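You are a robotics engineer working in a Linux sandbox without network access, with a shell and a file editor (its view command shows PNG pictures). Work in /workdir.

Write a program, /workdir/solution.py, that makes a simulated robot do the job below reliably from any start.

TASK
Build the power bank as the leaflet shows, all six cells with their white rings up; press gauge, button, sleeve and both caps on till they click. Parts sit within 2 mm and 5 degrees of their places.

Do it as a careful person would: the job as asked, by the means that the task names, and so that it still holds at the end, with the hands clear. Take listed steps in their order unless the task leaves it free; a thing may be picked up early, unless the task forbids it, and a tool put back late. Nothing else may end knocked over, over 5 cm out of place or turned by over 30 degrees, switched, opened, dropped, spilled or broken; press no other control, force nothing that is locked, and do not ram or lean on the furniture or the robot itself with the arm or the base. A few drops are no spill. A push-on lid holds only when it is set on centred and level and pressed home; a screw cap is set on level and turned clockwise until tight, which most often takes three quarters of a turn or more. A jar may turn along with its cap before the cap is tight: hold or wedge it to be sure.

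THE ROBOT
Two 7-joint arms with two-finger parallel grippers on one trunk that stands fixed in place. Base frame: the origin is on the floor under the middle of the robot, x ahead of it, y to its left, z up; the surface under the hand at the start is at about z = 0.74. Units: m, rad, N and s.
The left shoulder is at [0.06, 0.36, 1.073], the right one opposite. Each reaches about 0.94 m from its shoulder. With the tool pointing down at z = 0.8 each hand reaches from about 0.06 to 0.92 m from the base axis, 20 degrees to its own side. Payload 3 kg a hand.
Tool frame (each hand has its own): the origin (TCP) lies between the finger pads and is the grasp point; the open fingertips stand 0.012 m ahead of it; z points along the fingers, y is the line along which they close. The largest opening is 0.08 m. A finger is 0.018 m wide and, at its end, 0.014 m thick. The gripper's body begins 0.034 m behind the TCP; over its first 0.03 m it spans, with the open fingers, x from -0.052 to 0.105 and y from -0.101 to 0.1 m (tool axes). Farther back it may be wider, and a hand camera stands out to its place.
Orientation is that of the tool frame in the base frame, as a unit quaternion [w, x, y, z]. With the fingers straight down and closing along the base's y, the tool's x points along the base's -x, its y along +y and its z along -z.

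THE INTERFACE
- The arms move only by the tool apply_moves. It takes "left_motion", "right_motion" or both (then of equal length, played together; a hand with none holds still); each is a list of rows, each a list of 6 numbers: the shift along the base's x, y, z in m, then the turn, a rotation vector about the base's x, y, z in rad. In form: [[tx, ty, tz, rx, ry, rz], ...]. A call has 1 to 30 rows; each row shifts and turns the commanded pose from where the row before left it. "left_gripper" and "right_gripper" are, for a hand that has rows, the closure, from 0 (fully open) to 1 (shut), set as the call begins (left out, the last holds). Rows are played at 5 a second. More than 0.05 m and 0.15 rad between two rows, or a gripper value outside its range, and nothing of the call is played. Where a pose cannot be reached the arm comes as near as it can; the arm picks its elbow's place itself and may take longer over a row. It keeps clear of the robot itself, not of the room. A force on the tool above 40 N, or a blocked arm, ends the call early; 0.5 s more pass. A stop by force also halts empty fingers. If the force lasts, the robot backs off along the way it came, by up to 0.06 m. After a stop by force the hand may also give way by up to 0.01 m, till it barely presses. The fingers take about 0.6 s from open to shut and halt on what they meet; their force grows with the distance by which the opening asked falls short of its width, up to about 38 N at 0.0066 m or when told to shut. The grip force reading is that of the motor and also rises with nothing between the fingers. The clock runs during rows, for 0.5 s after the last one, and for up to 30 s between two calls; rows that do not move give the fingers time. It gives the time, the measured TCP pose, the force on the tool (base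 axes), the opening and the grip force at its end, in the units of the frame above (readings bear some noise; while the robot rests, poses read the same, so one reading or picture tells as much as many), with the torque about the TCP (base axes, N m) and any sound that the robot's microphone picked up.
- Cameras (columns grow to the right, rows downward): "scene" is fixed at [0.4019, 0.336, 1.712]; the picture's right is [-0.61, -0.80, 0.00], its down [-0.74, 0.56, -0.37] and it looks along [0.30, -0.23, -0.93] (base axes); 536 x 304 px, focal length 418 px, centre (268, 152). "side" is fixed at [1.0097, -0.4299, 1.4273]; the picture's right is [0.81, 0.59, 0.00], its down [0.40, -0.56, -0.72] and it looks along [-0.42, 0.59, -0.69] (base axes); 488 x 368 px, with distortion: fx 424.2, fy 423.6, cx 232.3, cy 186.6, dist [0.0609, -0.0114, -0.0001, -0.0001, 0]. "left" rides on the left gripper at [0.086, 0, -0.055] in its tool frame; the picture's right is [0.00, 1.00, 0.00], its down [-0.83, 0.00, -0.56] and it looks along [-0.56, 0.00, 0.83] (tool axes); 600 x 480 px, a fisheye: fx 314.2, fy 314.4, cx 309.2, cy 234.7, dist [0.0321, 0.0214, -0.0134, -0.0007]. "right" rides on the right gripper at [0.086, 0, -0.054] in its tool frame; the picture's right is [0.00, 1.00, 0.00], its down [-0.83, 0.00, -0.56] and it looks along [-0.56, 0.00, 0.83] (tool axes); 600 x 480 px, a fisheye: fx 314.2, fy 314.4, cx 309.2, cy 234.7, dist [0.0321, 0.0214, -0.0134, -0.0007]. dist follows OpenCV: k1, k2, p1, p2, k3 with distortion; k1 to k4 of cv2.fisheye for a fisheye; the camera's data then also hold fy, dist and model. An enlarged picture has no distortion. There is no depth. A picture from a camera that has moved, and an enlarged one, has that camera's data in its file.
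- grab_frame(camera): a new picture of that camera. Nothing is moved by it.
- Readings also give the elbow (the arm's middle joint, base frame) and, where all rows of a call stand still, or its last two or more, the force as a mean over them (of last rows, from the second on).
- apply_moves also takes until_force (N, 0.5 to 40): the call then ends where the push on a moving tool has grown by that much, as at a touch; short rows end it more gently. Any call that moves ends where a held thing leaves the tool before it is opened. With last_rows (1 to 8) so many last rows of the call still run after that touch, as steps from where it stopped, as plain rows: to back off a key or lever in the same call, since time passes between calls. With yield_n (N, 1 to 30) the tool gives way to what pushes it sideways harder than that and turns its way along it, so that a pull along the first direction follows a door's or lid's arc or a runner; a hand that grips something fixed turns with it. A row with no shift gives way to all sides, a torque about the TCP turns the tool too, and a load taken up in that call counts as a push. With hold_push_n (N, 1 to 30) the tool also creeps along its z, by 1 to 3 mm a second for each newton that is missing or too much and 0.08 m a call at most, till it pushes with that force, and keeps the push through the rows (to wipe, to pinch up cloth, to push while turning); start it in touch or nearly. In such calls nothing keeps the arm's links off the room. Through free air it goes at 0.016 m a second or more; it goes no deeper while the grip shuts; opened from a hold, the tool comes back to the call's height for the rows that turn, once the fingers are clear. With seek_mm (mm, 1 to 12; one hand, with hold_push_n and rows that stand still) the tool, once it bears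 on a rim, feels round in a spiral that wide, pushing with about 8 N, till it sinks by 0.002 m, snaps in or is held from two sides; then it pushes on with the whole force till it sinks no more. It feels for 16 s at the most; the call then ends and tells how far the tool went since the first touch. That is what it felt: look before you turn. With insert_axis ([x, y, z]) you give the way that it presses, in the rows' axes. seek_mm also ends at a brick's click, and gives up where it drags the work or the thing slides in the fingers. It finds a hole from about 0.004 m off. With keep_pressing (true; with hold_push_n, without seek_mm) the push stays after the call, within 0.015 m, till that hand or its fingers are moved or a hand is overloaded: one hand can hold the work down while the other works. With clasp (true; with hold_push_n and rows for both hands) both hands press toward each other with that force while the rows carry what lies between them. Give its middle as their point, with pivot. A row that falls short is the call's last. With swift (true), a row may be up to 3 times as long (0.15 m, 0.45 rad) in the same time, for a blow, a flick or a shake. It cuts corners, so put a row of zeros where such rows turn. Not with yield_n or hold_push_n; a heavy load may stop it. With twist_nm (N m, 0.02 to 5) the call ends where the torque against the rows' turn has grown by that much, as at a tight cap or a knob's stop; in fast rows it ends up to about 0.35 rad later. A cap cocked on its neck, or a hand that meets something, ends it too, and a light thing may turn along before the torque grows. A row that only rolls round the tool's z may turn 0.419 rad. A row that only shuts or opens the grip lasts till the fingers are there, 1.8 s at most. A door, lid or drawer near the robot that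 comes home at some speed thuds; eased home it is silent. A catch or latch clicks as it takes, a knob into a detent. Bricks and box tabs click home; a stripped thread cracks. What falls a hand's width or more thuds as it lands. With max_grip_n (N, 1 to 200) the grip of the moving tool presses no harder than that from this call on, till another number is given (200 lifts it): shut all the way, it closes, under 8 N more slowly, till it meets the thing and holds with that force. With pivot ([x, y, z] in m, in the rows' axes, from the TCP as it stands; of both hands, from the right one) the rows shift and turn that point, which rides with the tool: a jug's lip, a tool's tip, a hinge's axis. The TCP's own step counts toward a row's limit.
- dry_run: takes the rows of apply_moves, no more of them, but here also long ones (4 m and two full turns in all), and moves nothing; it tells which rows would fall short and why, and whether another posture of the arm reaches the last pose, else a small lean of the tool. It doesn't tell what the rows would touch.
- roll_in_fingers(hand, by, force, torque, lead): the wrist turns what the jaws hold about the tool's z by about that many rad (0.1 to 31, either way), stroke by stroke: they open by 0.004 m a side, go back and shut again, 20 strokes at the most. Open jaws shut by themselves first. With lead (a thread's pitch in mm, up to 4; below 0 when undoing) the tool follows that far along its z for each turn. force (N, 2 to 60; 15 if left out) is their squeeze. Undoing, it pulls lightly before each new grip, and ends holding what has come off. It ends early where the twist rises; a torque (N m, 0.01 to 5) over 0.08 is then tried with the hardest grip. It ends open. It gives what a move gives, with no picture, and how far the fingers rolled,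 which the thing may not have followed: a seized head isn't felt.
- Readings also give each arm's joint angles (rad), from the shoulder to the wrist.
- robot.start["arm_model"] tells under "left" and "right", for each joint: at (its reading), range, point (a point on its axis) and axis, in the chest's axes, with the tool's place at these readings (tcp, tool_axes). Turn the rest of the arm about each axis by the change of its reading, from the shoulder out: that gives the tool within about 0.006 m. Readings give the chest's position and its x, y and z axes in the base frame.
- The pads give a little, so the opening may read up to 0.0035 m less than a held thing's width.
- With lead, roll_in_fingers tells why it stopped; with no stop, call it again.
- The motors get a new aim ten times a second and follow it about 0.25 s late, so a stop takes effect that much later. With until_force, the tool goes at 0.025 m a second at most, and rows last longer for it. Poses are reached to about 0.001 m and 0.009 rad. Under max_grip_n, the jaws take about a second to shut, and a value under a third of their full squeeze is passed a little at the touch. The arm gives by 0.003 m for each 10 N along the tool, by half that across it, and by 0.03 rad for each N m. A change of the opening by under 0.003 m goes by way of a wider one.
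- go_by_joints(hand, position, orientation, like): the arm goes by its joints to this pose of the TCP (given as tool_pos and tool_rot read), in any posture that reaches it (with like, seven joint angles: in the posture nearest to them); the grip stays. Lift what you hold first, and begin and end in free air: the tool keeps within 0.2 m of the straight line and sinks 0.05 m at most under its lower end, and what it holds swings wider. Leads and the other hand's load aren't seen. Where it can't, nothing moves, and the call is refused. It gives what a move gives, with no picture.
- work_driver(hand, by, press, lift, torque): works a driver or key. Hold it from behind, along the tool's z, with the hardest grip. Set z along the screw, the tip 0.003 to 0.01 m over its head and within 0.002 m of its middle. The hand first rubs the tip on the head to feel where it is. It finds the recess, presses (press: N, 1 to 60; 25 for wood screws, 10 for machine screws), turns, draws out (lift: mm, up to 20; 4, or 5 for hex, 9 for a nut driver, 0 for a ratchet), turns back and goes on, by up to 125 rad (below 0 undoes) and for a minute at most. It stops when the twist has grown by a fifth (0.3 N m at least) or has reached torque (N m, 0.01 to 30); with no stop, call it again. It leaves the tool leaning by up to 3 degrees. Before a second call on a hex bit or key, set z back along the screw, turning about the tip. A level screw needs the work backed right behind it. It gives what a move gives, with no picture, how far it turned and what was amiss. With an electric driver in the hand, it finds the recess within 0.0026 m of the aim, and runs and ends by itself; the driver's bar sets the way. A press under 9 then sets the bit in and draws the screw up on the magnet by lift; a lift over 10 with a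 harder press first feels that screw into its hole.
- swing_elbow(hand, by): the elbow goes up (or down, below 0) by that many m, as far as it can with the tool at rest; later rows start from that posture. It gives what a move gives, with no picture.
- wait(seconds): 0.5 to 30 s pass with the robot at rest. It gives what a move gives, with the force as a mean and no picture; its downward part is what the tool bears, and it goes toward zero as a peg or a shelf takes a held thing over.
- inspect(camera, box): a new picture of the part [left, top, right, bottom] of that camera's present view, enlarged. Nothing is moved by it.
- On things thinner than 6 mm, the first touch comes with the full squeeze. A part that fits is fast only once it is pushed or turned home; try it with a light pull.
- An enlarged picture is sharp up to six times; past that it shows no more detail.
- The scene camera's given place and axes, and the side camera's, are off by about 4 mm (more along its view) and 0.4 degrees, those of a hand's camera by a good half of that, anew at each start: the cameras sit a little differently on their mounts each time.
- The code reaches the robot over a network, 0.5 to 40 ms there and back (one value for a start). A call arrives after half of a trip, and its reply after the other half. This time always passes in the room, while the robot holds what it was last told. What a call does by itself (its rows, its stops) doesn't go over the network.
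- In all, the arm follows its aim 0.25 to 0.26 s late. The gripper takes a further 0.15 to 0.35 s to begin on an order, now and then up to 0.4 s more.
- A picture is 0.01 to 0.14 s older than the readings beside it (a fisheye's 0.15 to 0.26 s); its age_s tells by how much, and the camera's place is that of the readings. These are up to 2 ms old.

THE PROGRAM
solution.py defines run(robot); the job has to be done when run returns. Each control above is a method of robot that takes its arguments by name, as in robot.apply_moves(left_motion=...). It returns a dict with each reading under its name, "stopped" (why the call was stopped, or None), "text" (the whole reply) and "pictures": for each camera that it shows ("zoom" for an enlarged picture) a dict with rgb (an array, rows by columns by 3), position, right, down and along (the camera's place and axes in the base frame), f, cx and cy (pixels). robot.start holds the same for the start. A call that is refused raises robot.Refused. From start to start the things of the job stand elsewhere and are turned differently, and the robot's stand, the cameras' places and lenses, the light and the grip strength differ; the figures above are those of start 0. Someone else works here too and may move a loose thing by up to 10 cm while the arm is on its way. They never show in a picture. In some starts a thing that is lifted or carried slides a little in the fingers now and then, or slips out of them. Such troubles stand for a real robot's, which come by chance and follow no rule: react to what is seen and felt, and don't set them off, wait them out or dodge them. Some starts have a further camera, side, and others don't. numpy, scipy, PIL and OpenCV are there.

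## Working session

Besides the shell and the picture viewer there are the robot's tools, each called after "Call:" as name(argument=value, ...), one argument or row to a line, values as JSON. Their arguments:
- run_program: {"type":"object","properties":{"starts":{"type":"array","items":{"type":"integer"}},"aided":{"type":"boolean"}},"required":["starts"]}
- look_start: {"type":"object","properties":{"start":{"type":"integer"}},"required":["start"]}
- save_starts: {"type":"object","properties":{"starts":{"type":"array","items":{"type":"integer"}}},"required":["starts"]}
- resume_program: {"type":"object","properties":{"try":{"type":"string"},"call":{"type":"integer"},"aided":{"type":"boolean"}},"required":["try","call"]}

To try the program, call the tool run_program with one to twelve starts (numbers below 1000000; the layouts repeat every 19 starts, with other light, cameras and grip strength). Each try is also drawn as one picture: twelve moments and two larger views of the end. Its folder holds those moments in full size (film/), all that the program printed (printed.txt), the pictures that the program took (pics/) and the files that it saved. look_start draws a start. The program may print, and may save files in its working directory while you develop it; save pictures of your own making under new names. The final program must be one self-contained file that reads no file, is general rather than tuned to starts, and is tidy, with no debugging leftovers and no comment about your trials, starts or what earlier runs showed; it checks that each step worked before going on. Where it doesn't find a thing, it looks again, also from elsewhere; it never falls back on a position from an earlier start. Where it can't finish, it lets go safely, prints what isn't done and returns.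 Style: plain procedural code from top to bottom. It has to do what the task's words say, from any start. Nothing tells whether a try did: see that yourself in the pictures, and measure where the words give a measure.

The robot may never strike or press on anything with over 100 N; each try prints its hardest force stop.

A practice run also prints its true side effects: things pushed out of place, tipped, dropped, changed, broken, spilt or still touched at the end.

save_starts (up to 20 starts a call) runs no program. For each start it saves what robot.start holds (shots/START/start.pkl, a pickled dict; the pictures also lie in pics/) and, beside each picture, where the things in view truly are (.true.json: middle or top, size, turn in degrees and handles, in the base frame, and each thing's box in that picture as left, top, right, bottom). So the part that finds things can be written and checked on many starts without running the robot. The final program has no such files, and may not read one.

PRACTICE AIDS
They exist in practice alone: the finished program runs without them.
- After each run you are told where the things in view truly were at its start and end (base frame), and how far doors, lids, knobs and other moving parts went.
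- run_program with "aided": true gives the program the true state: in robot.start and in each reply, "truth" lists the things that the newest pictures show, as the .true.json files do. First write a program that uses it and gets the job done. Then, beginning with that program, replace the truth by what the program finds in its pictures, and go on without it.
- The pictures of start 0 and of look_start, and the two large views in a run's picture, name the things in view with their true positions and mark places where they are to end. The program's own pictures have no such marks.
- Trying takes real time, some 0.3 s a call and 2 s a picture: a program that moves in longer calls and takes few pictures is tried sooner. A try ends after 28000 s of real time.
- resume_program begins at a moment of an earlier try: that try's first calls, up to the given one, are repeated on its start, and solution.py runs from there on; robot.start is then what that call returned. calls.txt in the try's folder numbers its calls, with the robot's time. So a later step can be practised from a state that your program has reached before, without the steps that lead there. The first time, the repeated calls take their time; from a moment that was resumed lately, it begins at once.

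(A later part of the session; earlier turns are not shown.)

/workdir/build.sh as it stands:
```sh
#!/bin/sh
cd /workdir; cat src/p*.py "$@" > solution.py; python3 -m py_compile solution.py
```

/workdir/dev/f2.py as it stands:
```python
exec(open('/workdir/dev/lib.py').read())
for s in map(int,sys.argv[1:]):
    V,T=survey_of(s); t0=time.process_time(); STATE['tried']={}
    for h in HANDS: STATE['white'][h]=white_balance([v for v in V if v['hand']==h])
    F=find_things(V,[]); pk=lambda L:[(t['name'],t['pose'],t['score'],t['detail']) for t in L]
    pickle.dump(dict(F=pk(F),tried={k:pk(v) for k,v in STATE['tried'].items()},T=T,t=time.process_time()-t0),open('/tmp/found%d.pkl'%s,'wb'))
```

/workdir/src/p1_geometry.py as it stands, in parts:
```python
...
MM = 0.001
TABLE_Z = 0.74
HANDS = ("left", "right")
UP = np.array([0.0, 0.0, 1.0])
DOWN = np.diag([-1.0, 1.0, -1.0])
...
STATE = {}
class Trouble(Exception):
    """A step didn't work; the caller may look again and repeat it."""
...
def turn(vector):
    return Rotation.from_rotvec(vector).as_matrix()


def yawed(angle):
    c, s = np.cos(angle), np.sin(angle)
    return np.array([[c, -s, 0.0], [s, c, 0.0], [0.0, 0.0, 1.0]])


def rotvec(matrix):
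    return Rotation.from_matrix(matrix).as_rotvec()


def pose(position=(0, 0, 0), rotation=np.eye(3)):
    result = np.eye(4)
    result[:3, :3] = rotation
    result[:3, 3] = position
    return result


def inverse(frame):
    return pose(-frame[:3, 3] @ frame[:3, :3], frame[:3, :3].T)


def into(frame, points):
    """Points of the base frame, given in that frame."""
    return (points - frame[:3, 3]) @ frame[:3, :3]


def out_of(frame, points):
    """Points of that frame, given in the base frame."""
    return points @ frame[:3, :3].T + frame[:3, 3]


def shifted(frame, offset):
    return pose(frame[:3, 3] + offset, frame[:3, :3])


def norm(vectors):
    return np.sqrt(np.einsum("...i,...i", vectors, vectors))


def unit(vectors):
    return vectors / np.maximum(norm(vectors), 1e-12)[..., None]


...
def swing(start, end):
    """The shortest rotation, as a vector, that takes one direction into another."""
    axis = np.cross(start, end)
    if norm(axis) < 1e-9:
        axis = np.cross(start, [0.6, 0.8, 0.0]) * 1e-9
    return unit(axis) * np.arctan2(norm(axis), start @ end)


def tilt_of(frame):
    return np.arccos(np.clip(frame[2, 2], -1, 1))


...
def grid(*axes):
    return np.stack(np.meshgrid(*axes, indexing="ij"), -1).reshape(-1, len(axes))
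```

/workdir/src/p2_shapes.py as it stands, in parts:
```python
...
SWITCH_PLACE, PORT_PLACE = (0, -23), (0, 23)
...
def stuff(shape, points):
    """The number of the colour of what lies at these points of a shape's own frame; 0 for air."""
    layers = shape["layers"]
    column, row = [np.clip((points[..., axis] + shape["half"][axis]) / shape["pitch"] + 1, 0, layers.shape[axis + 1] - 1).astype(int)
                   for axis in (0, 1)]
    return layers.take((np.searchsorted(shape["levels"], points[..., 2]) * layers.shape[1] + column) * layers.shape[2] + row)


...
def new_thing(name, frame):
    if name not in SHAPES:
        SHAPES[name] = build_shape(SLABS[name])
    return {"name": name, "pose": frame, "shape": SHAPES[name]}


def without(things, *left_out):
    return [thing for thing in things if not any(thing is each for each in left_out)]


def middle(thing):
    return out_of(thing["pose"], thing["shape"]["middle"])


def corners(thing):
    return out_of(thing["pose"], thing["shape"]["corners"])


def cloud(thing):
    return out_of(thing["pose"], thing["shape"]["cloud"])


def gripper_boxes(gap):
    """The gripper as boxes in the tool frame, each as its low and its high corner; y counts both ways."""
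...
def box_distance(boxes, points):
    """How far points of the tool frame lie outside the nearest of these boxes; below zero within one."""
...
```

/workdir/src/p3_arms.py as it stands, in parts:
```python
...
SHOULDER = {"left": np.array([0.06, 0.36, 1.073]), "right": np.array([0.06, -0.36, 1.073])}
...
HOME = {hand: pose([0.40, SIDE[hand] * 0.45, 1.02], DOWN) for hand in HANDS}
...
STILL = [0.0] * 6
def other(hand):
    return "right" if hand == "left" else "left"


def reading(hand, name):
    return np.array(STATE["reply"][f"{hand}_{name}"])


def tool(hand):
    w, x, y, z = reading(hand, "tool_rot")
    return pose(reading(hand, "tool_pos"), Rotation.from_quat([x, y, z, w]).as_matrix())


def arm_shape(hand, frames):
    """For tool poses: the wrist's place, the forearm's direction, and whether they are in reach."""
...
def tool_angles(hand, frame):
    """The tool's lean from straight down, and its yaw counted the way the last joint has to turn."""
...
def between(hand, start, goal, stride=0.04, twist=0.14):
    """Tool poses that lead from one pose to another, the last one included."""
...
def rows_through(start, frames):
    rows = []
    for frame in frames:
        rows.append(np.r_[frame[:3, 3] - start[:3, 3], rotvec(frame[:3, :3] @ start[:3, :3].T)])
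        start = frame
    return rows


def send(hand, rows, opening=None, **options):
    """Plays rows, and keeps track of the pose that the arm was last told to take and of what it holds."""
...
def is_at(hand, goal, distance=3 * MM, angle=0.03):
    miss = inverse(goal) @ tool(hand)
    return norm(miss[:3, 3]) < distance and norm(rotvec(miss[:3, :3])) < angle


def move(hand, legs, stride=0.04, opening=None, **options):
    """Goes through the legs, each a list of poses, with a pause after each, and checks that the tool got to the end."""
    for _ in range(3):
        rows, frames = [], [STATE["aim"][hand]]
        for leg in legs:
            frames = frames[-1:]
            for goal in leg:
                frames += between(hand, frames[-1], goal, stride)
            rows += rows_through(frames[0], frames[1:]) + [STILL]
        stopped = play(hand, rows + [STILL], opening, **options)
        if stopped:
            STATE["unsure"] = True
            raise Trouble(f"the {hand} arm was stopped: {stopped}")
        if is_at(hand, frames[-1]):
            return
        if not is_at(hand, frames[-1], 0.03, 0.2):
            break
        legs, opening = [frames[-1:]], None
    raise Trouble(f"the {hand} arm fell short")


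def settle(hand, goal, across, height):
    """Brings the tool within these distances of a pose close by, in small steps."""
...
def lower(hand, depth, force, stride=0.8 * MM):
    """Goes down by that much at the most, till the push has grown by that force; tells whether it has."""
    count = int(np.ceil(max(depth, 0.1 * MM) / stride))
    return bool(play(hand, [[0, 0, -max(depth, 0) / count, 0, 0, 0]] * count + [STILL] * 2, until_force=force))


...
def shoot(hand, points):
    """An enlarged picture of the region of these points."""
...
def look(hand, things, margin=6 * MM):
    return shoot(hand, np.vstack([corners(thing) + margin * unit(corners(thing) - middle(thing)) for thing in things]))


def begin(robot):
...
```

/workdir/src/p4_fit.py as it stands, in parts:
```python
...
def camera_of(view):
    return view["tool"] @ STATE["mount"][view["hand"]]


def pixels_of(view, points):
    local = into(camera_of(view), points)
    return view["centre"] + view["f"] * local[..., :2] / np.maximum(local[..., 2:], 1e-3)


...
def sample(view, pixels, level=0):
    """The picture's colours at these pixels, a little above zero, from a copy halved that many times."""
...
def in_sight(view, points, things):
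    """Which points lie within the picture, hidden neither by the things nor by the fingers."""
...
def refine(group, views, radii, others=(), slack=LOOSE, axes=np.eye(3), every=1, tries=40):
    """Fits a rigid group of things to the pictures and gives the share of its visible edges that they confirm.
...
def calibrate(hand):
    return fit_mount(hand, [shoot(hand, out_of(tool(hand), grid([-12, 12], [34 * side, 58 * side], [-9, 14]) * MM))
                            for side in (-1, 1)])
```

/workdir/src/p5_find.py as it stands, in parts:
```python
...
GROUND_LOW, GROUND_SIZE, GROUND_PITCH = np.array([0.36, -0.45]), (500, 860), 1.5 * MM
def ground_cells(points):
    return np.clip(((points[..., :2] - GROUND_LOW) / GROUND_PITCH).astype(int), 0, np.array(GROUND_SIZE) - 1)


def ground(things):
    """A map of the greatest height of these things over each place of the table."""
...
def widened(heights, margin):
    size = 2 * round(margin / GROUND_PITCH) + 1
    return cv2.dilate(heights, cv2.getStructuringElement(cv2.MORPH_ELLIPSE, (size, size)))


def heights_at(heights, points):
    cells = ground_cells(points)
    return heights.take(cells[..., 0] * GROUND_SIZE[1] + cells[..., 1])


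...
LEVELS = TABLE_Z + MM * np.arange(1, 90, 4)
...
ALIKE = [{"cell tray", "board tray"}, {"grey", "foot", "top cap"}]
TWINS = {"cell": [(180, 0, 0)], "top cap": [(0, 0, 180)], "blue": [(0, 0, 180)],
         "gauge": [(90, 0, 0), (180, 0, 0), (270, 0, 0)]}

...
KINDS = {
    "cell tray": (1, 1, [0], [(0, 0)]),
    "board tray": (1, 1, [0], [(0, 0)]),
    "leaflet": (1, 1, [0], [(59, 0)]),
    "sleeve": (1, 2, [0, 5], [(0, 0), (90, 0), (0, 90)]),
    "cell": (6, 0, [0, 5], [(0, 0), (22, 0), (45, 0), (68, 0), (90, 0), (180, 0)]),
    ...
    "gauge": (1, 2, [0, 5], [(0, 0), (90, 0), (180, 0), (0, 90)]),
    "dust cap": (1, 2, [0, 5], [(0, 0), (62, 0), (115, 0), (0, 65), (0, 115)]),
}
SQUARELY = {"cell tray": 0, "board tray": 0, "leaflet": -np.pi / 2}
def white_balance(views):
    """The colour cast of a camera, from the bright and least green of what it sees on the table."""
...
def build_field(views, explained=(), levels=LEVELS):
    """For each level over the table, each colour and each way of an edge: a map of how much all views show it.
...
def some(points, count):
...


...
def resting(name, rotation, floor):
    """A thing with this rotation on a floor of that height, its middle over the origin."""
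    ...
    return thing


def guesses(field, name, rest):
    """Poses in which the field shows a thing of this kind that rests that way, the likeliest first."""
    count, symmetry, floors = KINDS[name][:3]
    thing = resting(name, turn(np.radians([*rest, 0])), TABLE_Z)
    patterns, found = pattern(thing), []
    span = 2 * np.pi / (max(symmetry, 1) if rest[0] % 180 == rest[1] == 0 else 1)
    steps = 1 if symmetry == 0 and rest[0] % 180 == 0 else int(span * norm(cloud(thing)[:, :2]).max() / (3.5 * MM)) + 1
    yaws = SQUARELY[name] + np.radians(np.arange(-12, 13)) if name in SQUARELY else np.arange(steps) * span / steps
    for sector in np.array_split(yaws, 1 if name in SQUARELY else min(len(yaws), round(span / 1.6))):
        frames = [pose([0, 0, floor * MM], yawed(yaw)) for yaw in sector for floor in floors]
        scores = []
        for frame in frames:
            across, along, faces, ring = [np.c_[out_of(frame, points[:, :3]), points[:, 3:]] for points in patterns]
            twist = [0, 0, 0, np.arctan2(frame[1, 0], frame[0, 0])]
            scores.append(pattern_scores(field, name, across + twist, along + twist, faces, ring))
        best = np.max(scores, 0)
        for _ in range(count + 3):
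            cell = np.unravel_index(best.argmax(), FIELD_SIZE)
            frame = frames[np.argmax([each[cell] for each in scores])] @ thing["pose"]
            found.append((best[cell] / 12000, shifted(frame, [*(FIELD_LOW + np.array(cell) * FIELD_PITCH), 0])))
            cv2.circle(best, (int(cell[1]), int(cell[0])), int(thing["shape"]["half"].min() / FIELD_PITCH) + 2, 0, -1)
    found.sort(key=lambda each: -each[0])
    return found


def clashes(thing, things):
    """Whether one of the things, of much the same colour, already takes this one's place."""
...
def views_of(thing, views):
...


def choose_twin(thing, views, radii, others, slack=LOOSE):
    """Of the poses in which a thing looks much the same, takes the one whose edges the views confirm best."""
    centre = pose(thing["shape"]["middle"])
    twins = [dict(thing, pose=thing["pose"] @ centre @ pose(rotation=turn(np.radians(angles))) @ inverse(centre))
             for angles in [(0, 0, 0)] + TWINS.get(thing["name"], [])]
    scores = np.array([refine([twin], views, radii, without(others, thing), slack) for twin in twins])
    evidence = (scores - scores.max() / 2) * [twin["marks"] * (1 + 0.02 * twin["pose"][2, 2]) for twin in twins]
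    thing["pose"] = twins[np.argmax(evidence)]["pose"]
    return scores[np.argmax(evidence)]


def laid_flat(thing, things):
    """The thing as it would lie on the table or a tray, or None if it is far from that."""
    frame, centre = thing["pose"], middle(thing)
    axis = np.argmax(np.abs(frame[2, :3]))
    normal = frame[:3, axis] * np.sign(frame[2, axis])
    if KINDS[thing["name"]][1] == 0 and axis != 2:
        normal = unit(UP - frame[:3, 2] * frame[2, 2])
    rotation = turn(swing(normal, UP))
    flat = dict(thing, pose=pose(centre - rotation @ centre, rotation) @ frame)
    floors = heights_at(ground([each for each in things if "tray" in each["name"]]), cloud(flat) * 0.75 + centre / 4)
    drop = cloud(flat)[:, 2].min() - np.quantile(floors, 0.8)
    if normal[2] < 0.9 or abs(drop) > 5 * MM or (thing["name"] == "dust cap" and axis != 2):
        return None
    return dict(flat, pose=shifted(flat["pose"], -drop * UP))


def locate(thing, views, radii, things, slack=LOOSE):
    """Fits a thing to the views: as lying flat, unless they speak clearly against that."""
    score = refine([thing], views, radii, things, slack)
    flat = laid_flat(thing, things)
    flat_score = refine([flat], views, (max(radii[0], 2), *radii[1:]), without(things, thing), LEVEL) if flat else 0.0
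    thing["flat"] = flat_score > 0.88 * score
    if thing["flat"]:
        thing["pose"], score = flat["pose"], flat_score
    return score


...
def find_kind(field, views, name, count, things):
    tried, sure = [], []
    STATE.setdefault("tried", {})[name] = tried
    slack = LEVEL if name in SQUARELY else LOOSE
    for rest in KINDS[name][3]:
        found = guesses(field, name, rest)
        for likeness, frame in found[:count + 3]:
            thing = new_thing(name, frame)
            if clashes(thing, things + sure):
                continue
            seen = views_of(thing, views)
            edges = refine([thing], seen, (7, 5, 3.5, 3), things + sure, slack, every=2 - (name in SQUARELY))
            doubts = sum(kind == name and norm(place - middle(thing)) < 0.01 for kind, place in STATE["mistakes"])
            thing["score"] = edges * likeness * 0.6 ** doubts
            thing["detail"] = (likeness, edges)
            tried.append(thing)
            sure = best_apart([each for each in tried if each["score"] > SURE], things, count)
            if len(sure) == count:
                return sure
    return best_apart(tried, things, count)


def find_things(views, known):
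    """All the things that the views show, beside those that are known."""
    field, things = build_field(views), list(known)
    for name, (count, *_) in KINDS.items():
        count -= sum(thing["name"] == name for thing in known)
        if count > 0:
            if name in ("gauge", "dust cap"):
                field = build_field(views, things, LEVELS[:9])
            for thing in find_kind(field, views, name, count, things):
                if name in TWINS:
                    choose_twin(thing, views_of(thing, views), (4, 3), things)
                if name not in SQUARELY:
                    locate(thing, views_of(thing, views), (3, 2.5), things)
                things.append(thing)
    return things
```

View /workdir/pics/m.png

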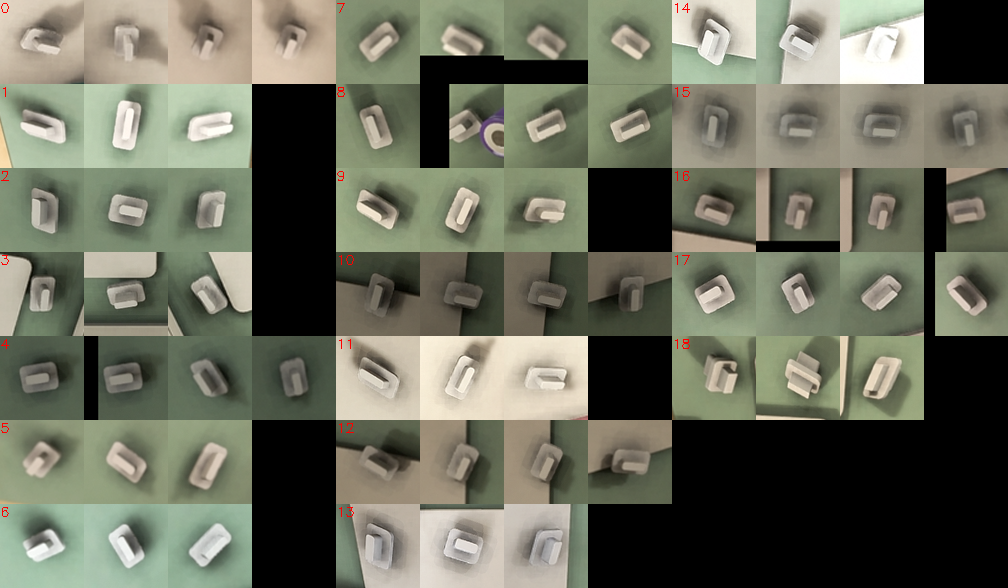

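```bash
cd /workdir && python3 - <<'E'
p='src/p5_find.py'; s=open(p).read()
a=s.index('def choose_twin'); b=s.index('def laid_flat')
s=s[:a]+'''def turned_over(thing, angles):
    """The thing's pose after a turn (degrees) about its own middle."""
    centre = pose(thing["shape"]["middle"])
    return thing["pose"] @ centre @ pose(rotation=turn(np.radians(angles))) @ inverse(centre)


def choose_pose(thing, frames, views, radii, things):
    """Of the thing's pose and these others, takes the one whose edges the views confirm best."""
    twins = [dict(thing, pose=frame) for frame in [thing["pose"], *frames]]
    scores = np.array([refine([twin], views, radii, without(things, thing), tries=20) for twin in twins])
    evidence = (scores - 0.6 * scores.max()) * [twin["marks"] * (1 + 0.03 * twin["pose"][2, 2]) for twin in twins]
    thing["pose"] = twins[np.argmax(evidence)]["pose"]


def find_ring(cell, views, things):
    """Turns a cell's pose so that its top is the end where a ring stands out round the middle."""
    angles = np.arange(16) * np.pi / 8
    circles = np.vstack([np.c_[np.cos(angles), np.sin(angles), 0 * angles] * radius * MM for radius in (5.4, 1.8)])
    contrasts = cell.setdefault("contrasts", [[], []])
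    for end, way in enumerate((-1, 1)):
        points, outward = out_of(cell["pose"], circles + end * cell["shape"]["height"] * UP), way * cell["pose"][:3, 2]
        for view in views:
            if unit(camera_of(view)[:3, 3] - points[0]) @ outward > 0.35 \\
                    and in_sight(view, points + MM * outward, without(things, cell)).all():
                light = np.log(sample(view, pixels_of(view, points))[:, 1])
                contrasts[end].append(np.median(light[:16]) - np.median(light[16:]))
    bottom, top = [np.ptp([0, *each]) if each else 0.2 for each in contrasts]
    if bottom > top and (bottom > 0.2 or len(contrasts[1]) > 1):
        cell["pose"] = turned_over(cell, (180, 0, 0))
        contrasts.reverse()


def tell_sides(thing, views, radii, things):
    """Settles which way round a thing lies that looks much the same both ways."""
    if thing["name"] == "cell":
        find_ring(thing, views, things)
    elif thing["name"] in TWINS:
        choose_pose(thing, [turned_over(thing, angles) for angles in TWINS[thing["name"]]], views, radii, things)


'''+s[b:]
s=s.replace('TWINS = {"cell": [(180, 0, 0)], "top cap": [(0, 0, 180)], "blue": [(0, 0, 180)],\n         "gauge"','TWINS = {"top cap": [(0, 0, 180)], "blue": [(0, 0, 180)], "gauge"')
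s=s.replace('[(0, 0), (62, 0), (115, 0), (0, 65), (0, 115)]','[(0, 0), (90, 0), (62, 0), (115, 0), (0, 65), (0, 115)]')
s=s.replace('abs(drop) > 5 * MM or (thing["name"] == "dust cap" and axis != 2)','abs(drop) > 8 * MM')
s=s.replace('(max(radii[0], 2), *radii[1:])','radii')
s=s.replace('''        found = guesses(field, name, rest)
        for likeness, frame in found[:count + 3]:
            thing = new_thing(name, frame)
            if clashes(thing, things + sure):
                continue
''','''        found = [(likeness, new_thing(name, frame)) for likeness, frame in guesses(field, name, rest)]
        for likeness, thing in [each for each in found if not clashes(each[1], things + sure)][:count + 3]:
            if clashes(thing, sure):
                continue
''').replace('for _ in range(count + 3):\n            cell','for _ in range(count + 5):\n            cell')
a=s.index('def find_things')
s=s[:a]+'''def find_things(views, field, known):
    """All the things that the views show, beside those that are known."""
    things = list(known)
    for name, (count, *_) in KINDS.items():
        count -= sum(thing["name"] == name for thing in known)
        if count <= 0:
            continue
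        if name in ("top cap", "gauge", "dust cap"):
            field = build_field(views, things, LEVELS[:9])
        for thing in find_kind(field, views, name, count, things):
            if name not in SQUARELY:
                locate(thing, views_of(thing, views), (5, 3, 2.5), things)
                tell_sides(thing, views_of(thing, views), (4, 3), things)
            if name in SQUARELY or thing["score"] > (0.25 if name in ("button", "cell") else 0.1):
                things.append(thing)
    return things


def find_stack(views, field):
    """Finds what has been built, near its last place or else wherever its top part shows."""
    stack, tried = STATE["stack"], []
    top = [thing for thing in stack if thing["name"] not in ("cell", "gauge", "button", "dust cap")][-1]
    height = (top["pose"][2, 3] - stack[0]["pose"][2, 3]) / MM
    for frame in [top["pose"]] + [each[1] for each in guesses(field, top["name"], (0, 0), [height, height + 5])[:4]]:
        for twist in (0, np.pi):
            change = frame @ pose(rotation=yawed(twist)) @ inverse(top["pose"])
            group = [dict(thing, pose=change @ thing["pose"]) for thing in stack]
            tried.append((refine(group, views_of(group[0], views), (7, 5, 3.5, 3), slack=LEVEL, every=2), group))
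        if tried[0][0] > 0.4:
            break
    scores = [score + 0.05 * (number == 0) for number, (score, _) in enumerate(tried)]
    for thing, found in zip(stack, tried[np.argmax(scores)][1]):
        thing["pose"] = found["pose"]


def photograph_table(hand, columns):
    """Pictures of the table in front of this arm from three sides, from other places at each survey."""
    views, offset = [], 0.025 * np.sin(STATE["surveys"] * np.array([2.0, 1.3, 0.0]))
    for (x, y), yaw, order in (((0.76, 0.1), -1.4, 1), ((0.6, 0.0), 0.0, -1), ((0.75, -0.1), 1.25, 1)):
        for column in columns[::order]:
            rotation = yawed(yaw) @ DOWN
            frame = pose([x, column + y, 1.055] + offset - rotation @ STATE["mount"][hand][:3, 3], rotation)
            while not arm_shape(hand, frame)[2] and frame[0, 3] > 0.5:
                frame = shifted(frame, [-0.01, 0, 0])
            move(hand, [[frame]])
            views += [shoot(hand, grid(row + np.array([-0.125, 0, 0.125]), column + np.array([-0.13, 0, 0.13]), [TABLE_Z]))
                      for row in (0.635, 0.865)]
    move(hand, [[HOME[hand]]])
    if hand not in STATE["white"]:
        STATE["white"][hand] = white_balance(views)
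    return views


def survey():
    views = photograph_table("right", [-0.16]) + photograph_table("left", [0.08, 0.32, 0.56])
    field = build_field(views)
    if STATE["stack"]:
        find_stack(views, field)
    STATE.update(things=find_things(views, field, STATE["stack"]), unsure=False, surveys=STATE["surveys"] + 1)


'''
s=s.replace('''def guesses(field, name, rest):''','def guesses(field, name, rest, floors):').replace('count, symmetry, floors = KINDS[name][:3]','count, symmetry = KINDS[name][:2]').replace('in guesses(field, name, rest)]','in guesses(field, name, rest, KINDS[name][2])]')
open(p,'w').write(s)
E
cat > src/p6_plan.py <<'E'
# ---------------------------------------------------------------- planning how to take a thing and where to put it

def sides(width, length, height):
    return [(0, y, height, 90, width) for y in (0, -18, 18)] + [(0, 0, height, 0, length)]


# Where each part can be pinched: the point, the yaw of the fingers (0: closing along its y), and its width there.
PINCHES = {
    "foot": sides(48, 69, 7), "green": sides(44, 65, 1), "grey": sides(44, 65, 6), "red": sides(44, 65, 5),
    "yellow": sides(43, 64, 1), "top cap": sides(52.2, 73.2, 5), "sleeve": sides(52.3, 73.3, 72) + [(0, 0, 40, 90, 52.3)],
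    "cell": [(0, 0, height, 0, 18.3) for height in (10, 32, 55)],
    "blue": [(0, 23, 8, 90, 15.4), (0, 23, 8, 0, 8), (0, 0, 1, 90, 43)],
    "gauge": [(0, 0, 5, 90, 26), (0, 0, 5, 0, 12)],
    "button": [(0, 0, 5, 0, 10)],
    "dust cap": [(0, 0, 13, 90, 12), (0, 0, 13, 0, 4), (0, 0, 8, 90, 19), (0, 0, 8, 0, 12)],
}
HALF_TURN = pose(rotation=yawed(np.pi))
PAD_POINTS = grid(np.arange(-8.25, 9, 1.5), [0], np.arange(-3.75, 12, 1.5)) * MM
ROOMY, TIGHT = 6 * MM, 3 * MM


def is_round(thing):
    return KINDS[thing["name"]][1] == 0


def loose_things():
    return [thing for thing in without(STATE["things"], *STATE["stack"]) if thing["name"] not in SQUARELY]


def upright_grip(x, y, tips, yaw, width, cost=0.0):
    """A grip from above: the tool's pose in the part's frame, with the fingertips at that height."""
    return {"tool": pose(np.array([x, y, tips + 12]) * MM, yawed(np.radians(yaw)) @ DOWN), "width": width * MM, "cost": cost}


def leaning_grips(thing, upward):
    """Grips that keep the fingers off the table, both as the thing lies and with that direction of it up."""
    points, grips = thing["shape"]["cloud"], []
    ups = np.array([thing["pose"][2, :3], upward])
    floors = (points @ ups.T).min(0)
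    points = some(points, 400)
    offsets = grid(np.arange(-6, 7, 2), [0], np.arange(-14, -3, 0.75)) * MM
    for *centre, yaw, width in PINCHES[thing["name"]]:
        for lean in np.arange(32) * np.pi / 16:
            rotation = yawed(np.radians(yaw)) @ turn([0, lean, 0]) @ DOWN
            if (ups @ rotation[:, 2]).max() > -0.5:
                continue
            places = np.array(centre) * MM + offsets @ rotation.T
            tips = grid([-9, 9], [-width / 2 - 17, width / 2 + 17], [12]) * MM @ rotation.T
            clearance = ((places[:, None] + tips) @ ups.T - floors).min(1)
            pads = places[:, None] + (PAD_POINTS + [0, (width / 2 - 0.6) * MM, 0]) @ rotation.T
            area = 2.25 * np.sum(stuff(thing["shape"], pads) > 0, 1)
            room = box_distance(gripper_boxes((width + 2) * MM), (points - places[:, None]) @ rotation).min(1)
            merit = np.sqrt(np.minimum(area / 150, 1)) + np.minimum(clearance.min(1) / (6 * MM), 0.4) - np.abs(offsets[:, 0]) * 10
            fine = (area > 8) & (room > 0.4 * MM) & (clearance.min(1) > 0.45 * MM)
            for best in {np.argmax(merit - 9 * ~(fine & (clearance[:, 0] > rise))) for rise in (0, 5.6 * MM)}:
                if fine[best]:
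                    cost = 1.4 - merit[best] + (width > 62) + norm(np.array(centre[:2])) / 60
                    grips.append({"tool": pose(places[best], rotation), "width": width * MM, "cost": cost})
    return grips


def opening_for(width, margin):
    return min(0.08, width + 2 * margin)


def gripper_points(width, margin):
    """Points on the gripper, open for that width, and on the way that its fingers close; each with the room it needs."""
    boxes, points = gripper_boxes(opening_for(width, margin)), []
    boxes[:3, 0, 1] = width / 2
    for number, (low, high) in enumerate(boxes):
        box = grid(*[np.linspace(a, b, int((b - a) / (5 * MM if number < 2 else 14 * MM)) + 2) for a, b in zip(low, high)])
        box = box[((box == low) | (box == high)).any(1)]
        room = np.full((len(box), 1), 0.35 * MM if number == 0 else margin + 2 * MM)
        points += [np.c_[box, room], np.c_[box * [1, -1, 1], room]]
    return np.vstack(points)


def headroom(heights, frames, points):
    """For each tool pose, how far the points stay over the heights, beyond the room that they need."""
    placed = points[:, :3] @ frames[:, :3, :3].swapaxes(1, 2) + frames[:, None, :3, 3]
    return (placed[..., 2] - points[:, 3] - heights_at(heights, placed)).min(1)


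def obstacles(things):
    heights = ground(things)
    return {ROOMY: widened(heights, ROOMY), TIGHT: widened(heights, TIGHT / 2)}


def pose_costs(hand, frames, width, maps):
    """How awkward each tool pose is, infinite where it is out of reach or the gripper would hit something.

    Also gives the margin by which the fingers may open there.
    """
    wrist, _, fine = arm_shape(hand, frames)
    fine &= arm_shape(hand, frames + pose([0, 0, 0.07]) - np.eye(4))[2]
    margins = np.zeros(len(frames))
    sight = np.c_[np.linspace([25, 0, -3], [86, 0, -70], 8) * MM, np.zeros(8)]
    for margin, extra in ((TIGHT, sight[:0]), (ROOMY, sight)):
        if fine.any():
            fine[fine] = headroom(maps[margin], frames[fine], np.vstack([gripper_points(width, margin), extra])) > 0
        margins[fine] = margin
    outward = unit((frames[:, :3, 3] - SHOULDER[hand]) * [1, 1, 0])
    costs = 3 * (1 + frames[:, 2, 2]) + np.maximum(norm(wrist - SHOULDER[hand]) - 0.66, 0) * 15 + (margins < ROOMY) \
        + 0.1 * np.sum(frames[:, :3, 0] * outward, 1)
    for failed in STATE["failures"]:
        costs += 0.7 * ((norm(frames[:, :3, 3] - failed[:3, 3]) < 0.02) & (frames[:, :3, 0] @ failed[:3, 0] > 0.85))
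    return np.where(margins > 0, costs, np.inf), margins


def transfers(thing, grips, goals, goal_costs, at_pick, at_goal):
    """The ways to take the thing with one of the grips and bring it to one of the goals, the best first."""
    frame, spins = thing["pose"], 24 if is_round(thing) and abs(thing["pose"][2, 2]) > 0.95 else 1
    starts = frame @ np.array([pose(rotation=yawed(angle)) for angle in np.arange(spins) * 2 * np.pi / spins])
    plans = []
    for hand in HANDS:
        for grip in grips + [dict(grip, tool=grip["tool"] @ HALF_TURN) for grip in grips]:
            picks, margins = pose_costs(hand, starts @ grip["tool"], grip["width"], at_pick)
            spin = np.argmin(picks)
            if np.isfinite(picks[spin]):
                puts, put_margins = pose_costs(hand, goals @ grip["tool"], grip["width"], at_goal)
                puts += goal_costs + picks[spin] + grip["cost"] + 0.2 * (hand != STATE["hand"])
                plans += [{"thing": thing, "hand": hand, "grip": grip, "spin": inverse(frame) @ starts[spin],
                           "margin": margins[spin], "goal": goals[goal], "put_margin": put_margins[goal], "cost": puts[goal]}
                          for goal in np.argsort(puts)[:6] if np.isfinite(puts[goal])]
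    return sorted(plans, key=lambda plan: plan["cost"])


def member(name):
    return next(thing for thing in STATE["stack"] if thing["name"] == name)


def insertions(step, thing, things):
    """The ways to take a thing from where it lies straight to its seat."""
    if tilt_of(thing["pose"]) > 0.35 or "seats" not in step:
        return []
    goals = member(step["base"])["pose"] @ step["seats"]
    if thing["name"] == "top cap":
        goals = goals[goals[:, :3, 1] @ member("blue")["pose"][:3, 1] > 0]
    others = without(things, thing)
    plans = transfers(thing, step["grips"], goals, 0, obstacles(others), obstacles(without(others, *STATE["stack"])))
    return [dict(plan, seat=inverse(member(step["base"])["pose"]) @ plan["goal"]) for plan in plans]


def distances_from(mask):
    return cv2.distanceTransform((~mask).astype(np.uint8), cv2.DIST_L2, 5) * GROUND_PITCH


def free_places(thing, upward, things, keep_from):
    """Poses, with that direction of the thing up, on free and flat places that both arms reach well; and their costs."""
    heights, lying = ground(without(things, thing)), resting(thing["name"], turn(swing(upward, UP)), 0)
    outline = np.vstack([cloud(lying)[::3], corners(lying) + 5 * MM * unit(corners(lying) * [1, 1, 0])]) * [1, 1, 0]
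    trays = np.vstack([corners(each) for each in things if "tray" in each["name"]])
    area = cv2.fillConvexPoly(np.zeros(GROUND_SIZE, np.uint8), cv2.convexHull(ground_cells(trays)[:, ::-1].astype(np.int32)), 1)
    free = distances_from((widened(heights, GROUND_PITCH) > heights + MM) | (heights > TABLE_Z + 6 * MM) | (area == 0))
    places = (grid(*map(np.arange, GROUND_SIZE)).reshape(*GROUND_SIZE, 2) + 0.5) * GROUND_PITCH + GROUND_LOW
    reach = np.maximum(*[norm(places - SHOULDER[hand][:2]) for hand in HANDS])
    costs = 12 * np.maximum(reach - 0.72, 0) + 15 * np.maximum(norm(outline).max() + 0.025 - free, 0) \
        + 10 * np.maximum(0.125 - distances_from(heights > TABLE_Z + 0.035), 0)
    for point, distance in keep_from + [(place, 0.05) for name, place in STATE["mistakes"] if name == "place"]:
        costs += 40 * np.maximum(distance - norm(places - point[:2]), 0)
    costs[free < np.ptp(outline[:, :2], axis=0).min() / 2] = np.inf
    goals, goal_costs = [], []
    for _ in range(24):
        cell = np.unravel_index(costs.argmin(), GROUND_SIZE)
        for yaw in np.arange(12) * np.pi / 6 if np.isfinite(costs[cell]) and len(goals) < 60 else []:
            frame = pose([*places[cell], heights[cell]], yawed(yaw))
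            if np.ptp(heights_at(heights, out_of(frame, outline))) < MM:
                goals.append(frame @ lying["pose"])
                goal_costs.append(costs[cell])
        costs[norm(places - places[cell]) < 0.035] = np.inf
    return np.array(goals), np.array(goal_costs)


def stagings(thing, things, keep_from=()):
    """The ways to set a thing down on a free place: upright, or else on its side as a step toward that."""
    up, ups = thing["pose"][2, :3], [UP]
    if up[2] < 0.6 and thing["name"] not in ("green", "yellow", "blue"):
        axis = np.eye(3)[1 if thing["name"] in ("gauge", "dust cap") else 0]
        ups += [axis * np.sign(axis @ up + 1e-6), -axis * np.sign(axis @ up + 1e-6)]
    maps = obstacles(without(things, thing))
    for upward in ups:
        grips = leaning_grips(thing, upward)
        goals, costs = free_places(thing, upward, things, list(keep_from)) if grips else ([], [])
        plans = transfers(thing, grips, goals, costs, maps, maps) if len(goals) else []
        if plans:
            return plans
    return []


def covers(upper, lower):
    """Whether one thing lies on or over another."""
    if norm(middle(upper) - middle(lower)) > upper["shape"]["radius"] + lower["shape"]["radius"]:
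        return False
    points = cloud(upper)
    over = (stuff(lower["shape"], into(lower["pose"], points[:, None] - np.arange(1, 60)[:, None] * 0.8 * MM * UP)) > 0).any(1)
    return np.sum(over & (points[:, 2] > heights_at(ground([lower]), points) - MM)) > 12


def plan_among(step, targets, things):
    """The best next transfer of one of the targets, if these were all the things: to its seat, or else nearer to that."""
    targets = [thing for thing in targets if not any(covers(each, thing) for each in without(things, thing, *STATE["stack"])
                                                     if each["name"] not in SQUARELY)]
    plans = [plan for thing in targets for plan in insertions(step, thing, things)[:1]]
    if plans:
        return min(plans, key=lambda plan: plan["cost"])
    for thing in sorted(targets, key=lambda each: tilt_of(each["pose"])):
        plans, tried = stagings(thing, things), []
        for plan in plans:
            if "seats" not in step or tilt_of(plan["goal"]) > 0.35:
                return plan
            if len(tried) < 10 and not any(np.allclose(plan["goal"], goal) for goal in tried):
                tried.append(plan["goal"])
                if insertions(step, dict(thing, pose=plan["goal"]), without(things, thing)):
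                    return plan
    return None


def next_transfer(step):
    """The next transfer for a step: of its part, or else of a thing that is in the way."""
    things, loose = STATE["things"], loose_things()
    targets = [thing for thing in loose if thing["name"] == step["name"]]
    if not targets:
        STATE["unsure"] = True
        raise Trouble(f"the {step['name']} was not found")
    for thing in loose:
        if is_round(thing) and abs(thing["pose"][2, 2]) <= 0.95:
            thing["pose"] = thing["pose"] @ pose(rotation=yawed(np.arctan2(thing["pose"][2, 1], thing["pose"][2, 0])))
    plan = plan_among(step, targets, things)
    if plan:
        return plan
    keep_from = [(middle(thing), 0.14) for thing in targets + STATE["stack"][:1]]
    near = sorted(without(loose, *targets[:1]), key=lambda thing: min(norm(middle(thing) - place) for place, _ in keep_from)
                  - 1.5 * (cloud(thing)[:, 2].max() - TABLE_Z) - 0.2 * any(covers(thing, each) for each in targets))[:5]
    for count in range(1, len(near) + 1):
        if plan_among(step, targets, without(things, *near[:count])):
            for thing in near[count - 1::-1]:
                plans = [] if any(covers(each, thing) for each in without(loose, thing)) else stagings(thing, things, keep_from)
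                if plans:
                    return plans[0]
    STATE["unsure"] = True
    raise Trouble(f"there is no way to take the {step['name']}")


E
cat > src/p7_act.py <<'E'
# ---------------------------------------------------------------- moving things

def things_at_rest():
    return without(STATE["things"], STATE["held"] and STATE["held"]["thing"])


def carried_points(hand, opening):
    """Points on the gripper and on what it holds, each with the room that it needs on the way."""
    gap, held = float(reading(hand, "finger_gap")), STATE["held"]
    points = gripper_points(min(gap, opening or gap), abs(gap - (opening or gap)) / 2)[:, :3]
    if held:
        points = np.vstack([points, out_of(held["grip"], held["thing"]["shape"]["cloud"])])
    return np.c_[points, np.full(len(points), 14 * MM)]


def travel(hand, goal, opening=None):
    """Goes up, across and down to a pose, no higher than is needed to pass over everything."""
    start, routes = STATE["aim"][hand], []
    heights, points = widened(ground(things_at_rest()), 13 * MM), carried_points(hand, opening)
    straight = between(hand, start, goal, 0.02)
    for back, aside in ((0, 0), (-0.06, 0), (-0.14, 0), (0.06, 0), (-0.03, 0.08), (-0.03, -0.08)):
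        bulge = np.minimum(3 * np.sin(np.pi * np.arange(len(straight) + 1) / len(straight)), 1)
        frames = np.array([shifted(frame, part * np.array([back, aside, 0])) for frame, part in zip([start] + straight, bulge)])
        level = np.max(frames[:, 2, 3] - headroom(heights, frames, points))
        frames[:, 2, 3] = np.maximum(frames[:, 2, 3], level)
        cost = frames[:, 2, 3].mean() + 0.03 * bool(back) + np.mean(~arm_shape(hand, frames)[2])
        routes.append((cost + (len(straight) < 8 and back != 0), frames))
    frames = list(min(routes, key=lambda route: route[0])[1])
    legs = [frames[:1]] if frames[0][2, 3] > start[2, 3] + MM else []
    if legs and opening is not None:
        move(hand, legs)
        legs = []
    legs.append(frames[1:] if len(frames) < 4 or frames[1][2, 3] > 9 else frames[-1:0:-2][::-1])
    move(hand, legs + ([[goal]] if frames[-1][2, 3] > goal[2, 3] + 0.1 * MM else []), 0.045, opening)


def use(hand):
    """Sends the other arm out of the way."""
    if not is_at(other(hand), HOME[other(hand)], 0.02, 0.2):
        travel(other(hand), HOME[other(hand)])
    STATE["hand"] = hand


def viewpoint(hand, thing, rotations, slants):
    """The first tool pose in reach from which the camera sees the thing at one of these slants, or None."""
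    heights, points = widened(ground(things_at_rest()), 13 * MM), carried_points(hand, None)
    for rotation in rotations:
        for slant in slants:
            eye = middle(thing) + (0.135 + 1.2 * thing["shape"]["radius"]) * rotation @ [np.sin(slant), 0, -np.cos(slant)]
            frame = pose(eye - rotation @ STATE["mount"][hand][:3, 3], rotation)
            rise = max(0.0, -headroom(heights, frame[None], points)[0])
            if rise < 0.1 and arm_shape(hand, shifted(frame, rise * UP))[2]:
                return shifted(frame, rise * UP)
    return None


def go_over(hand, thing, frame, opening=None):
    """Goes where the camera looks down on the thing, with the tool turned as in that pose."""
    goal = viewpoint(hand, thing, [frame[:3, :3]], (0.2, 0.3, 0.4, 0.5, 0.1))
    travel(hand, shifted(frame, 0.07 * UP) if goal is None else goal, opening)


def grip_frame(plan):
    return plan["thing"]["pose"] @ plan["spin"] @ plan["grip"]["tool"]


def examine(plan):
    """Looks closely at the thing of a plan and corrects its pose."""
    hand, thing, things = plan["hand"], plan["thing"], STATE["things"]
    go_over(hand, thing, grip_frame(plan), opening_for(plan["grip"]["width"], plan["margin"]))
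    views, before = [look(hand, [thing], 14 * MM)], middle(thing)
    score = locate(thing, views, (7, 4, 2, 1), things, NEAR)
    if not thing["flat"] or tilt_of(thing["pose"]) > 0.1 or score < 0.5 or thing["name"] == "dust cap":
        lean, yaw = tool_angles(hand, tool(hand))
        aside = viewpoint(hand, thing, [turn(lean) @ yawed(yaw + twist) @ DOWN for twist in (1.3, -1.3, 0.7, -0.7)], (0.55, 0.7))
        if aside is not None:
            travel(hand, aside)
            views.append(look(hand, [thing], 14 * MM))
        score = locate(thing, views, (7, 4, 2, 1), things)
    if thing["shape"]["radius"] < 0.02 and (score < 0.6 or not thing["flat"]):
        place = np.r_[middle(thing)[:2], 0]
        floor = heights_at(ground([each for each in things if "tray" in each["name"]]), place)
        choose_pose(thing, [shifted(resting(thing["name"], yawed(yaw) @ turn(np.radians([*rest, 0])), floor)["pose"], place)
                            for rest in KINDS[thing["name"]][3] for yaw in np.arange(12) * np.pi / 6], views, (5, 2.5, 1), things)
        score = locate(thing, views, (2, 1), things)
    tell_sides(thing, views, (2, 1), things)
    if score < 0.3:
        STATE["unsure"] = True
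        STATE["mistakes"].append((thing["name"], before))
        raise Trouble(f"the {thing['name']} is not where it was")
    thing["views"] = views


def approach_way(frame):
    """The most upright direction along which open fingers leave a grip."""
    return unit(UP - frame[:3, 1] * frame[2, 1])


def take(plan):
    """Grips the thing of a plan and lifts it a little."""
    hand, thing, width = plan["hand"], plan["thing"], plan["grip"]["width"]
    frame = grip_frame(plan)
    hover = max(cloud(thing)[:, 2].max() - frame[2, 3] + 22 * MM, 10 * MM)
    travel(hand, shifted(frame, hover * approach_way(frame)), opening_for(width, plan["margin"]))
    views, close = thing.pop("views"), look(hand, [thing])
    locate(thing, views + [close], (3, 1.5, 0.8), STATE["things"], NEAR)
    if refine([thing], [close], (1.5, 0.8), STATE["things"], STEADY) < 0.25:
        STATE["unsure"] = True
        raise Trouble(f"the {thing['name']} has moved")
    frame = grip_frame(plan)
    thin = thing["name"] in ("green", "yellow") or headroom(ground(without(STATE["things"], thing)), frame[None],
                                                            gripper_points(width, 0))[0] < 0.8 * MM
    move(hand, [[shifted(frame, hover * approach_way(frame))], [shifted(frame, MM * UP)]], 5 * MM, until_force=6)
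    settle(hand, frame, 0.7 * MM, (0.3 if thin else 0.6) * MM)
    send(hand, [STILL] * 5, opening=0)
    if not -4.5 * MM < reading(hand, "finger_gap") - width < 2 * MM or reading(hand, "finger_gap") < MM:
        send(hand, [STILL] * 4, opening=opening_for(width, plan["margin"]))
        STATE["unsure"] = True
        raise Trouble(f"the fingers missed the {thing['name']}")
    off = inverse(tool(hand)) @ frame
    grip = pose(off[:3, 3] * [1, 0, 1], turn(rotvec(off[:3, :3]) * [0, 1, 0])) @ inverse(plan["grip"]["tool"])
    STATE["held"] = {"hand": hand, "thing": thing, "grip": grip, "width": width, "margin": plan["margin"]}
    move(hand, [[shifted(STATE["aim"][hand], 12 * MM * UP)]], 6 * MM)


def check_grip(view, radii):
    """Finds how the held thing sits in the fingers: as it did, unless the view clearly shows that it has slid."""
    held, frame = STATE["held"], view["tool"]
    kept, slid = [dict(held["thing"], pose=frame @ held["grip"]) for _ in range(2)]
    others = things_at_rest()
    kept_score = refine([kept], [view], radii, others, IN_GRIP, frame[:3, :3])
    slid_score = refine([slid], [view], (7, 4, *radii), others, SLID, frame[:3, :3], tries=150)
    held["thing"]["pose"] = (kept if kept_score > 0.8 * slid_score else slid)["pose"]
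    held["grip"] = inverse(frame) @ held["thing"]["pose"]


def let_go(hand, margin):
    """Opens the fingers by that margin and draws them back."""
    held, STATE["held"] = STATE["held"], None
    send(hand, [STILL] * 5, opening=opening_for(held["width"], margin))
    frame = tool(hand)
    rise = max(cloud(held["thing"])[:, 2].max() - frame[2, 3] + 22 * MM, 10 * MM)
    move(hand, [[shifted(frame, rise * approach_way(frame))]], 0.01)


def set_down(goal, margin):
    """Sets the held thing down in that pose on the table."""
    held = STATE["held"]
    hand, thing = held["hand"], held["thing"]
    travel(hand, shifted(goal @ inverse(held["grip"]), 0.02 * UP))
    check_grip(look(hand, [thing], 10 * MM), (2, 1, 0.5))
    frame = goal @ inverse(held["grip"])
    move(hand, [[shifted(frame, 0.02 * UP)], [shifted(frame, 4 * MM * UP)]], 4 * MM, until_force=4)
    lower(hand, 7 * MM, 2.5)
    if tool(hand)[2, 3] > frame[2, 3] + 2.5 * MM:
        STATE["mistakes"].append(("place", goal[:3, 3]))
        raise Trouble(f"something is in the way of the {thing['name']}")
    thing["pose"] = shifted(goal, (tool(hand) - frame)[:3, 3] * [1, 1, 0])
    let_go(hand, margin)


# ---------------------------------------------------------------- putting parts together

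def fit_stack(names, views, radii, slack):
    """Fits the named members of the stack to the views; the others move along."""
    group = [thing for thing in STATE["stack"] if names is None or thing["name"] in names]
    before = group[0]["pose"]
    score = refine(group, views, radii, STATE["things"], slack, tries=80)
    for thing in without(STATE["stack"], *group):
        thing["pose"] = group[0]["pose"] @ inverse(before) @ thing["pose"]
    return score


def aim(step, plan):
    """Brings the held part close over its seat, looks at both, and gives the tool's pose with the part seated."""
    hand, thing, held, base = plan["hand"], plan["thing"], STATE["held"], member(step["base"])
    go_over(hand, base, base["pose"] @ plan["seat"] @ inverse(held["grip"]))
    check_grip(look(hand, [thing], 10 * MM), (2, 1, 0.5, 0.3))
    slid = held["grip"] @ plan["grip"]["tool"]
    if norm(slid[:3, 3]) > step["leeway"] or norm(rotvec(slid[:3, :3])) > 0.2:
        raise Trouble(f"the {thing['name']} has slid in the fingers")
    if fit_stack(None, [look(hand, STATE["stack"], 10 * MM)], (7, 4, 2, 1), LEVEL) < 0.3:
        STATE["unsure"] = True
        raise Trouble("the power bank is not where it was")
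    seated = base["pose"] @ plan["seat"] @ inverse(held["grip"])
    travel(hand, shifted(seated, (step["clear"] + 7 * MM) * UP))
    for height in sorted({step["clear"], step["mouth"]}, reverse=True):
        move(hand, [[shifted(seated, (height + 7 * MM) * UP)]], 5 * MM, until_force=5)
        view = look(hand, [thing, *[each for each in STATE["stack"] if each["name"] in step["guides"]]])
        check_grip(view, (1.5, 0.7, 0.3))
        fit_stack(step["guides"], [view], (2, 1.2, 0.7, 0.3), STEADY)
        seated = base["pose"] @ plan["seat"] @ inverse(held["grip"])
    return seated


def feel_in(step, hand, seated):
    """Touches down at one likely spot after another till the part sinks into its seat."""
    spots, snaps = grid(np.arange(-30, 31), np.arange(-30, 31)) * 0.1 * MM, STATE["snaps"]
    belief = np.exp(-0.5 * (norm(spots) / (0.6 * MM)) ** 2) + 0.01 * np.exp(-norm(spots) / MM)
    for _ in range(22):
        spot = spots[np.argmax(cv2.GaussianBlur(belief.reshape(61, 61), (0, 0), 4))]
        start, top = STATE["aim"][hand], shifted(seated, [*spot, step["mouth"] + 2 * MM])
        send(hand, rows_through(start, [shifted(start, max(top[2, 3] - start[2, 3], 0) * UP), top, top]))
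        for force, entered in ((4, np.inf), (10, step["mouth"] - 0.8 * MM), (16, min(step["mouth"] - 0.8 * MM, 2.5 * MM))):
            left = tool(hand)[2, 3] - seated[2, 3]
            if left < entered:
                lower(hand, left + (0.3 * force + 0.5) * MM, force)
                left = tool(hand)[2, 3] - seated[2, 3]
                if STATE["snaps"] > snaps or (left < step["rest"] + 0.8 * MM and not step["clicks"]):
                    return
        if left < min(step["rest"] + 1.3 * MM, step["mouth"] - 0.8 * MM):
            return
        belief *= 1 - 0.8 * np.exp(-0.5 * (norm(spots - (tool(hand) - seated)[:2, 3]) / (0.35 * MM)) ** 2)
    move(hand, [[shifted(seated, (step["clear"] + 7 * MM) * UP)]], 5 * MM)
    raise Trouble(f"the {step['name']} doesn't go in")


def over_part(hand, goal, tips, yaws):
    """The tool pose nearest to the present one with the fingertips at that height (mm) over a part's seat."""
    frames = [goal @ upright_grip(0, 0, tips, yaw, 0)["tool"] for yaw in yaws]
    return max(frames, key=lambda frame: frame[:3, 0] @ tool(hand)[:3, 0] + 3 * arm_shape(hand, frame)[2])


def press_home(hand, thing, goal, snaps):
    """Presses on a part with the fingertips till it clicks."""
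    frame = over_part(hand, goal, thing["shape"]["height"] / MM, (90, 270))
    travel(hand, shifted(frame, 0.015 * UP), 0.035 if thing["shape"]["radius"] > 0.02 else 0.0)
    lower(hand, 0.018, 5, 1.5 * MM)
    for force in (10, 10, 10):
        if STATE["snaps"] == snaps and tool(hand)[2, 3] < frame[2, 3] + 7 * MM:
            lower(hand, tool(hand)[2, 3] - frame[2, 3] + 8 * MM, force + max(reading(hand, "contact_force")[2], 0) / 2)
    move(hand, [[shifted(frame, 0.02 * UP)]], 0.01)


def square_up(hand, thing, goal, height):
    """Closes the fingers, just over the foot's rim, on a board that has caught on it, one way and then the other."""
    for yaws, half in zip(((90, 270), (0, 180)), thing["shape"]["half"]):
        frame = over_part(hand, goal, height / MM + 0.4, yaws)
        travel(hand, shifted(frame, 0.012 * UP), 2 * half + 10 * MM)
        move(hand, [[shifted(frame, MM * UP)]], 4 * MM, until_force=4)
        settle(hand, frame, 0.25 * MM, 0.25 * MM)
        send(hand, [STILL] * 5, opening=2 * half - 1.5 * MM)
        send(hand, [STILL] * 5, opening=2 * half + 10 * MM)
        move(hand, [[shifted(frame, 0.015 * UP)]], 0.01)


def sits_right(step, plan):
    """Looks at a part from two places and tells whether it sits in its seat."""
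    hand, thing, base = plan["hand"], plan["thing"], member(step["base"])
    views = [look(hand, [thing, base])]
    go_over(hand, thing, tool(hand), None if reading(hand, "finger_gap") > 5 * MM else 0.04)
    views.append(look(hand, [thing, base]))
    thing["pose"] = base["pose"] @ plan["seat"]
    STATE["stack"].append(thing)
    fit_stack(None, views, (3, 1.5, 0.8), (1.5 * MM, 1.5 * MM, *LEVEL[2:5], 0.03))
    STATE["stack"].pop()
    goal, free = thing["pose"], dict(thing)
    seated_score = refine([thing], views, (1.5, 0.8, 0.6), STATE["things"], STEADY)
    free_score = refine([free], views, (7, 4, 1.5, 0.8, 0.6), without(STATE["things"], thing), ASKEW, tries=150)
    rise = np.max(corners(free)[:, 2] - corners(thing)[:, 2])
    if seated_score > 0.2 and (seated_score > 0.8 * free_score or (rise < 1.8 * MM and norm(middle(free) - middle(thing)) < 2 * MM)):
        return True
    thing["pose"] = free["pose"] if free_score > 0.2 else goal
    return False


def insert(step, plan):
    """Puts the held part into its seat, presses it home if it has to click, and checks it."""
    hand, thing, snaps = plan["hand"], plan["thing"], STATE["snaps"]
    seated = aim(step, plan)
    if step["rest"] < step["mouth"]:
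        feel_in(step, hand, seated)
    else:
        move(hand, [[shifted(seated, (step["rest"] + MM) * UP)]], 3 * MM, until_force=4)
        settle(hand, shifted(seated, step["rest"] * UP), 0.2 * MM, 0.35 * MM)
    let_go(hand, TIGHT)
    for attempt in range(4):
        goal = member(step["base"])["pose"] @ plan["seat"]
        if step["clicks"] and STATE["snaps"] == snaps:
            press_home(hand, thing, goal, snaps)
        elif attempt and step["rest"] >= step["mouth"]:
            square_up(hand, thing, goal, step["mouth"])
        elif attempt and not step["clicks"]:
            press_home(hand, thing, goal, snaps - 1)
        right = sits_right(step, plan)
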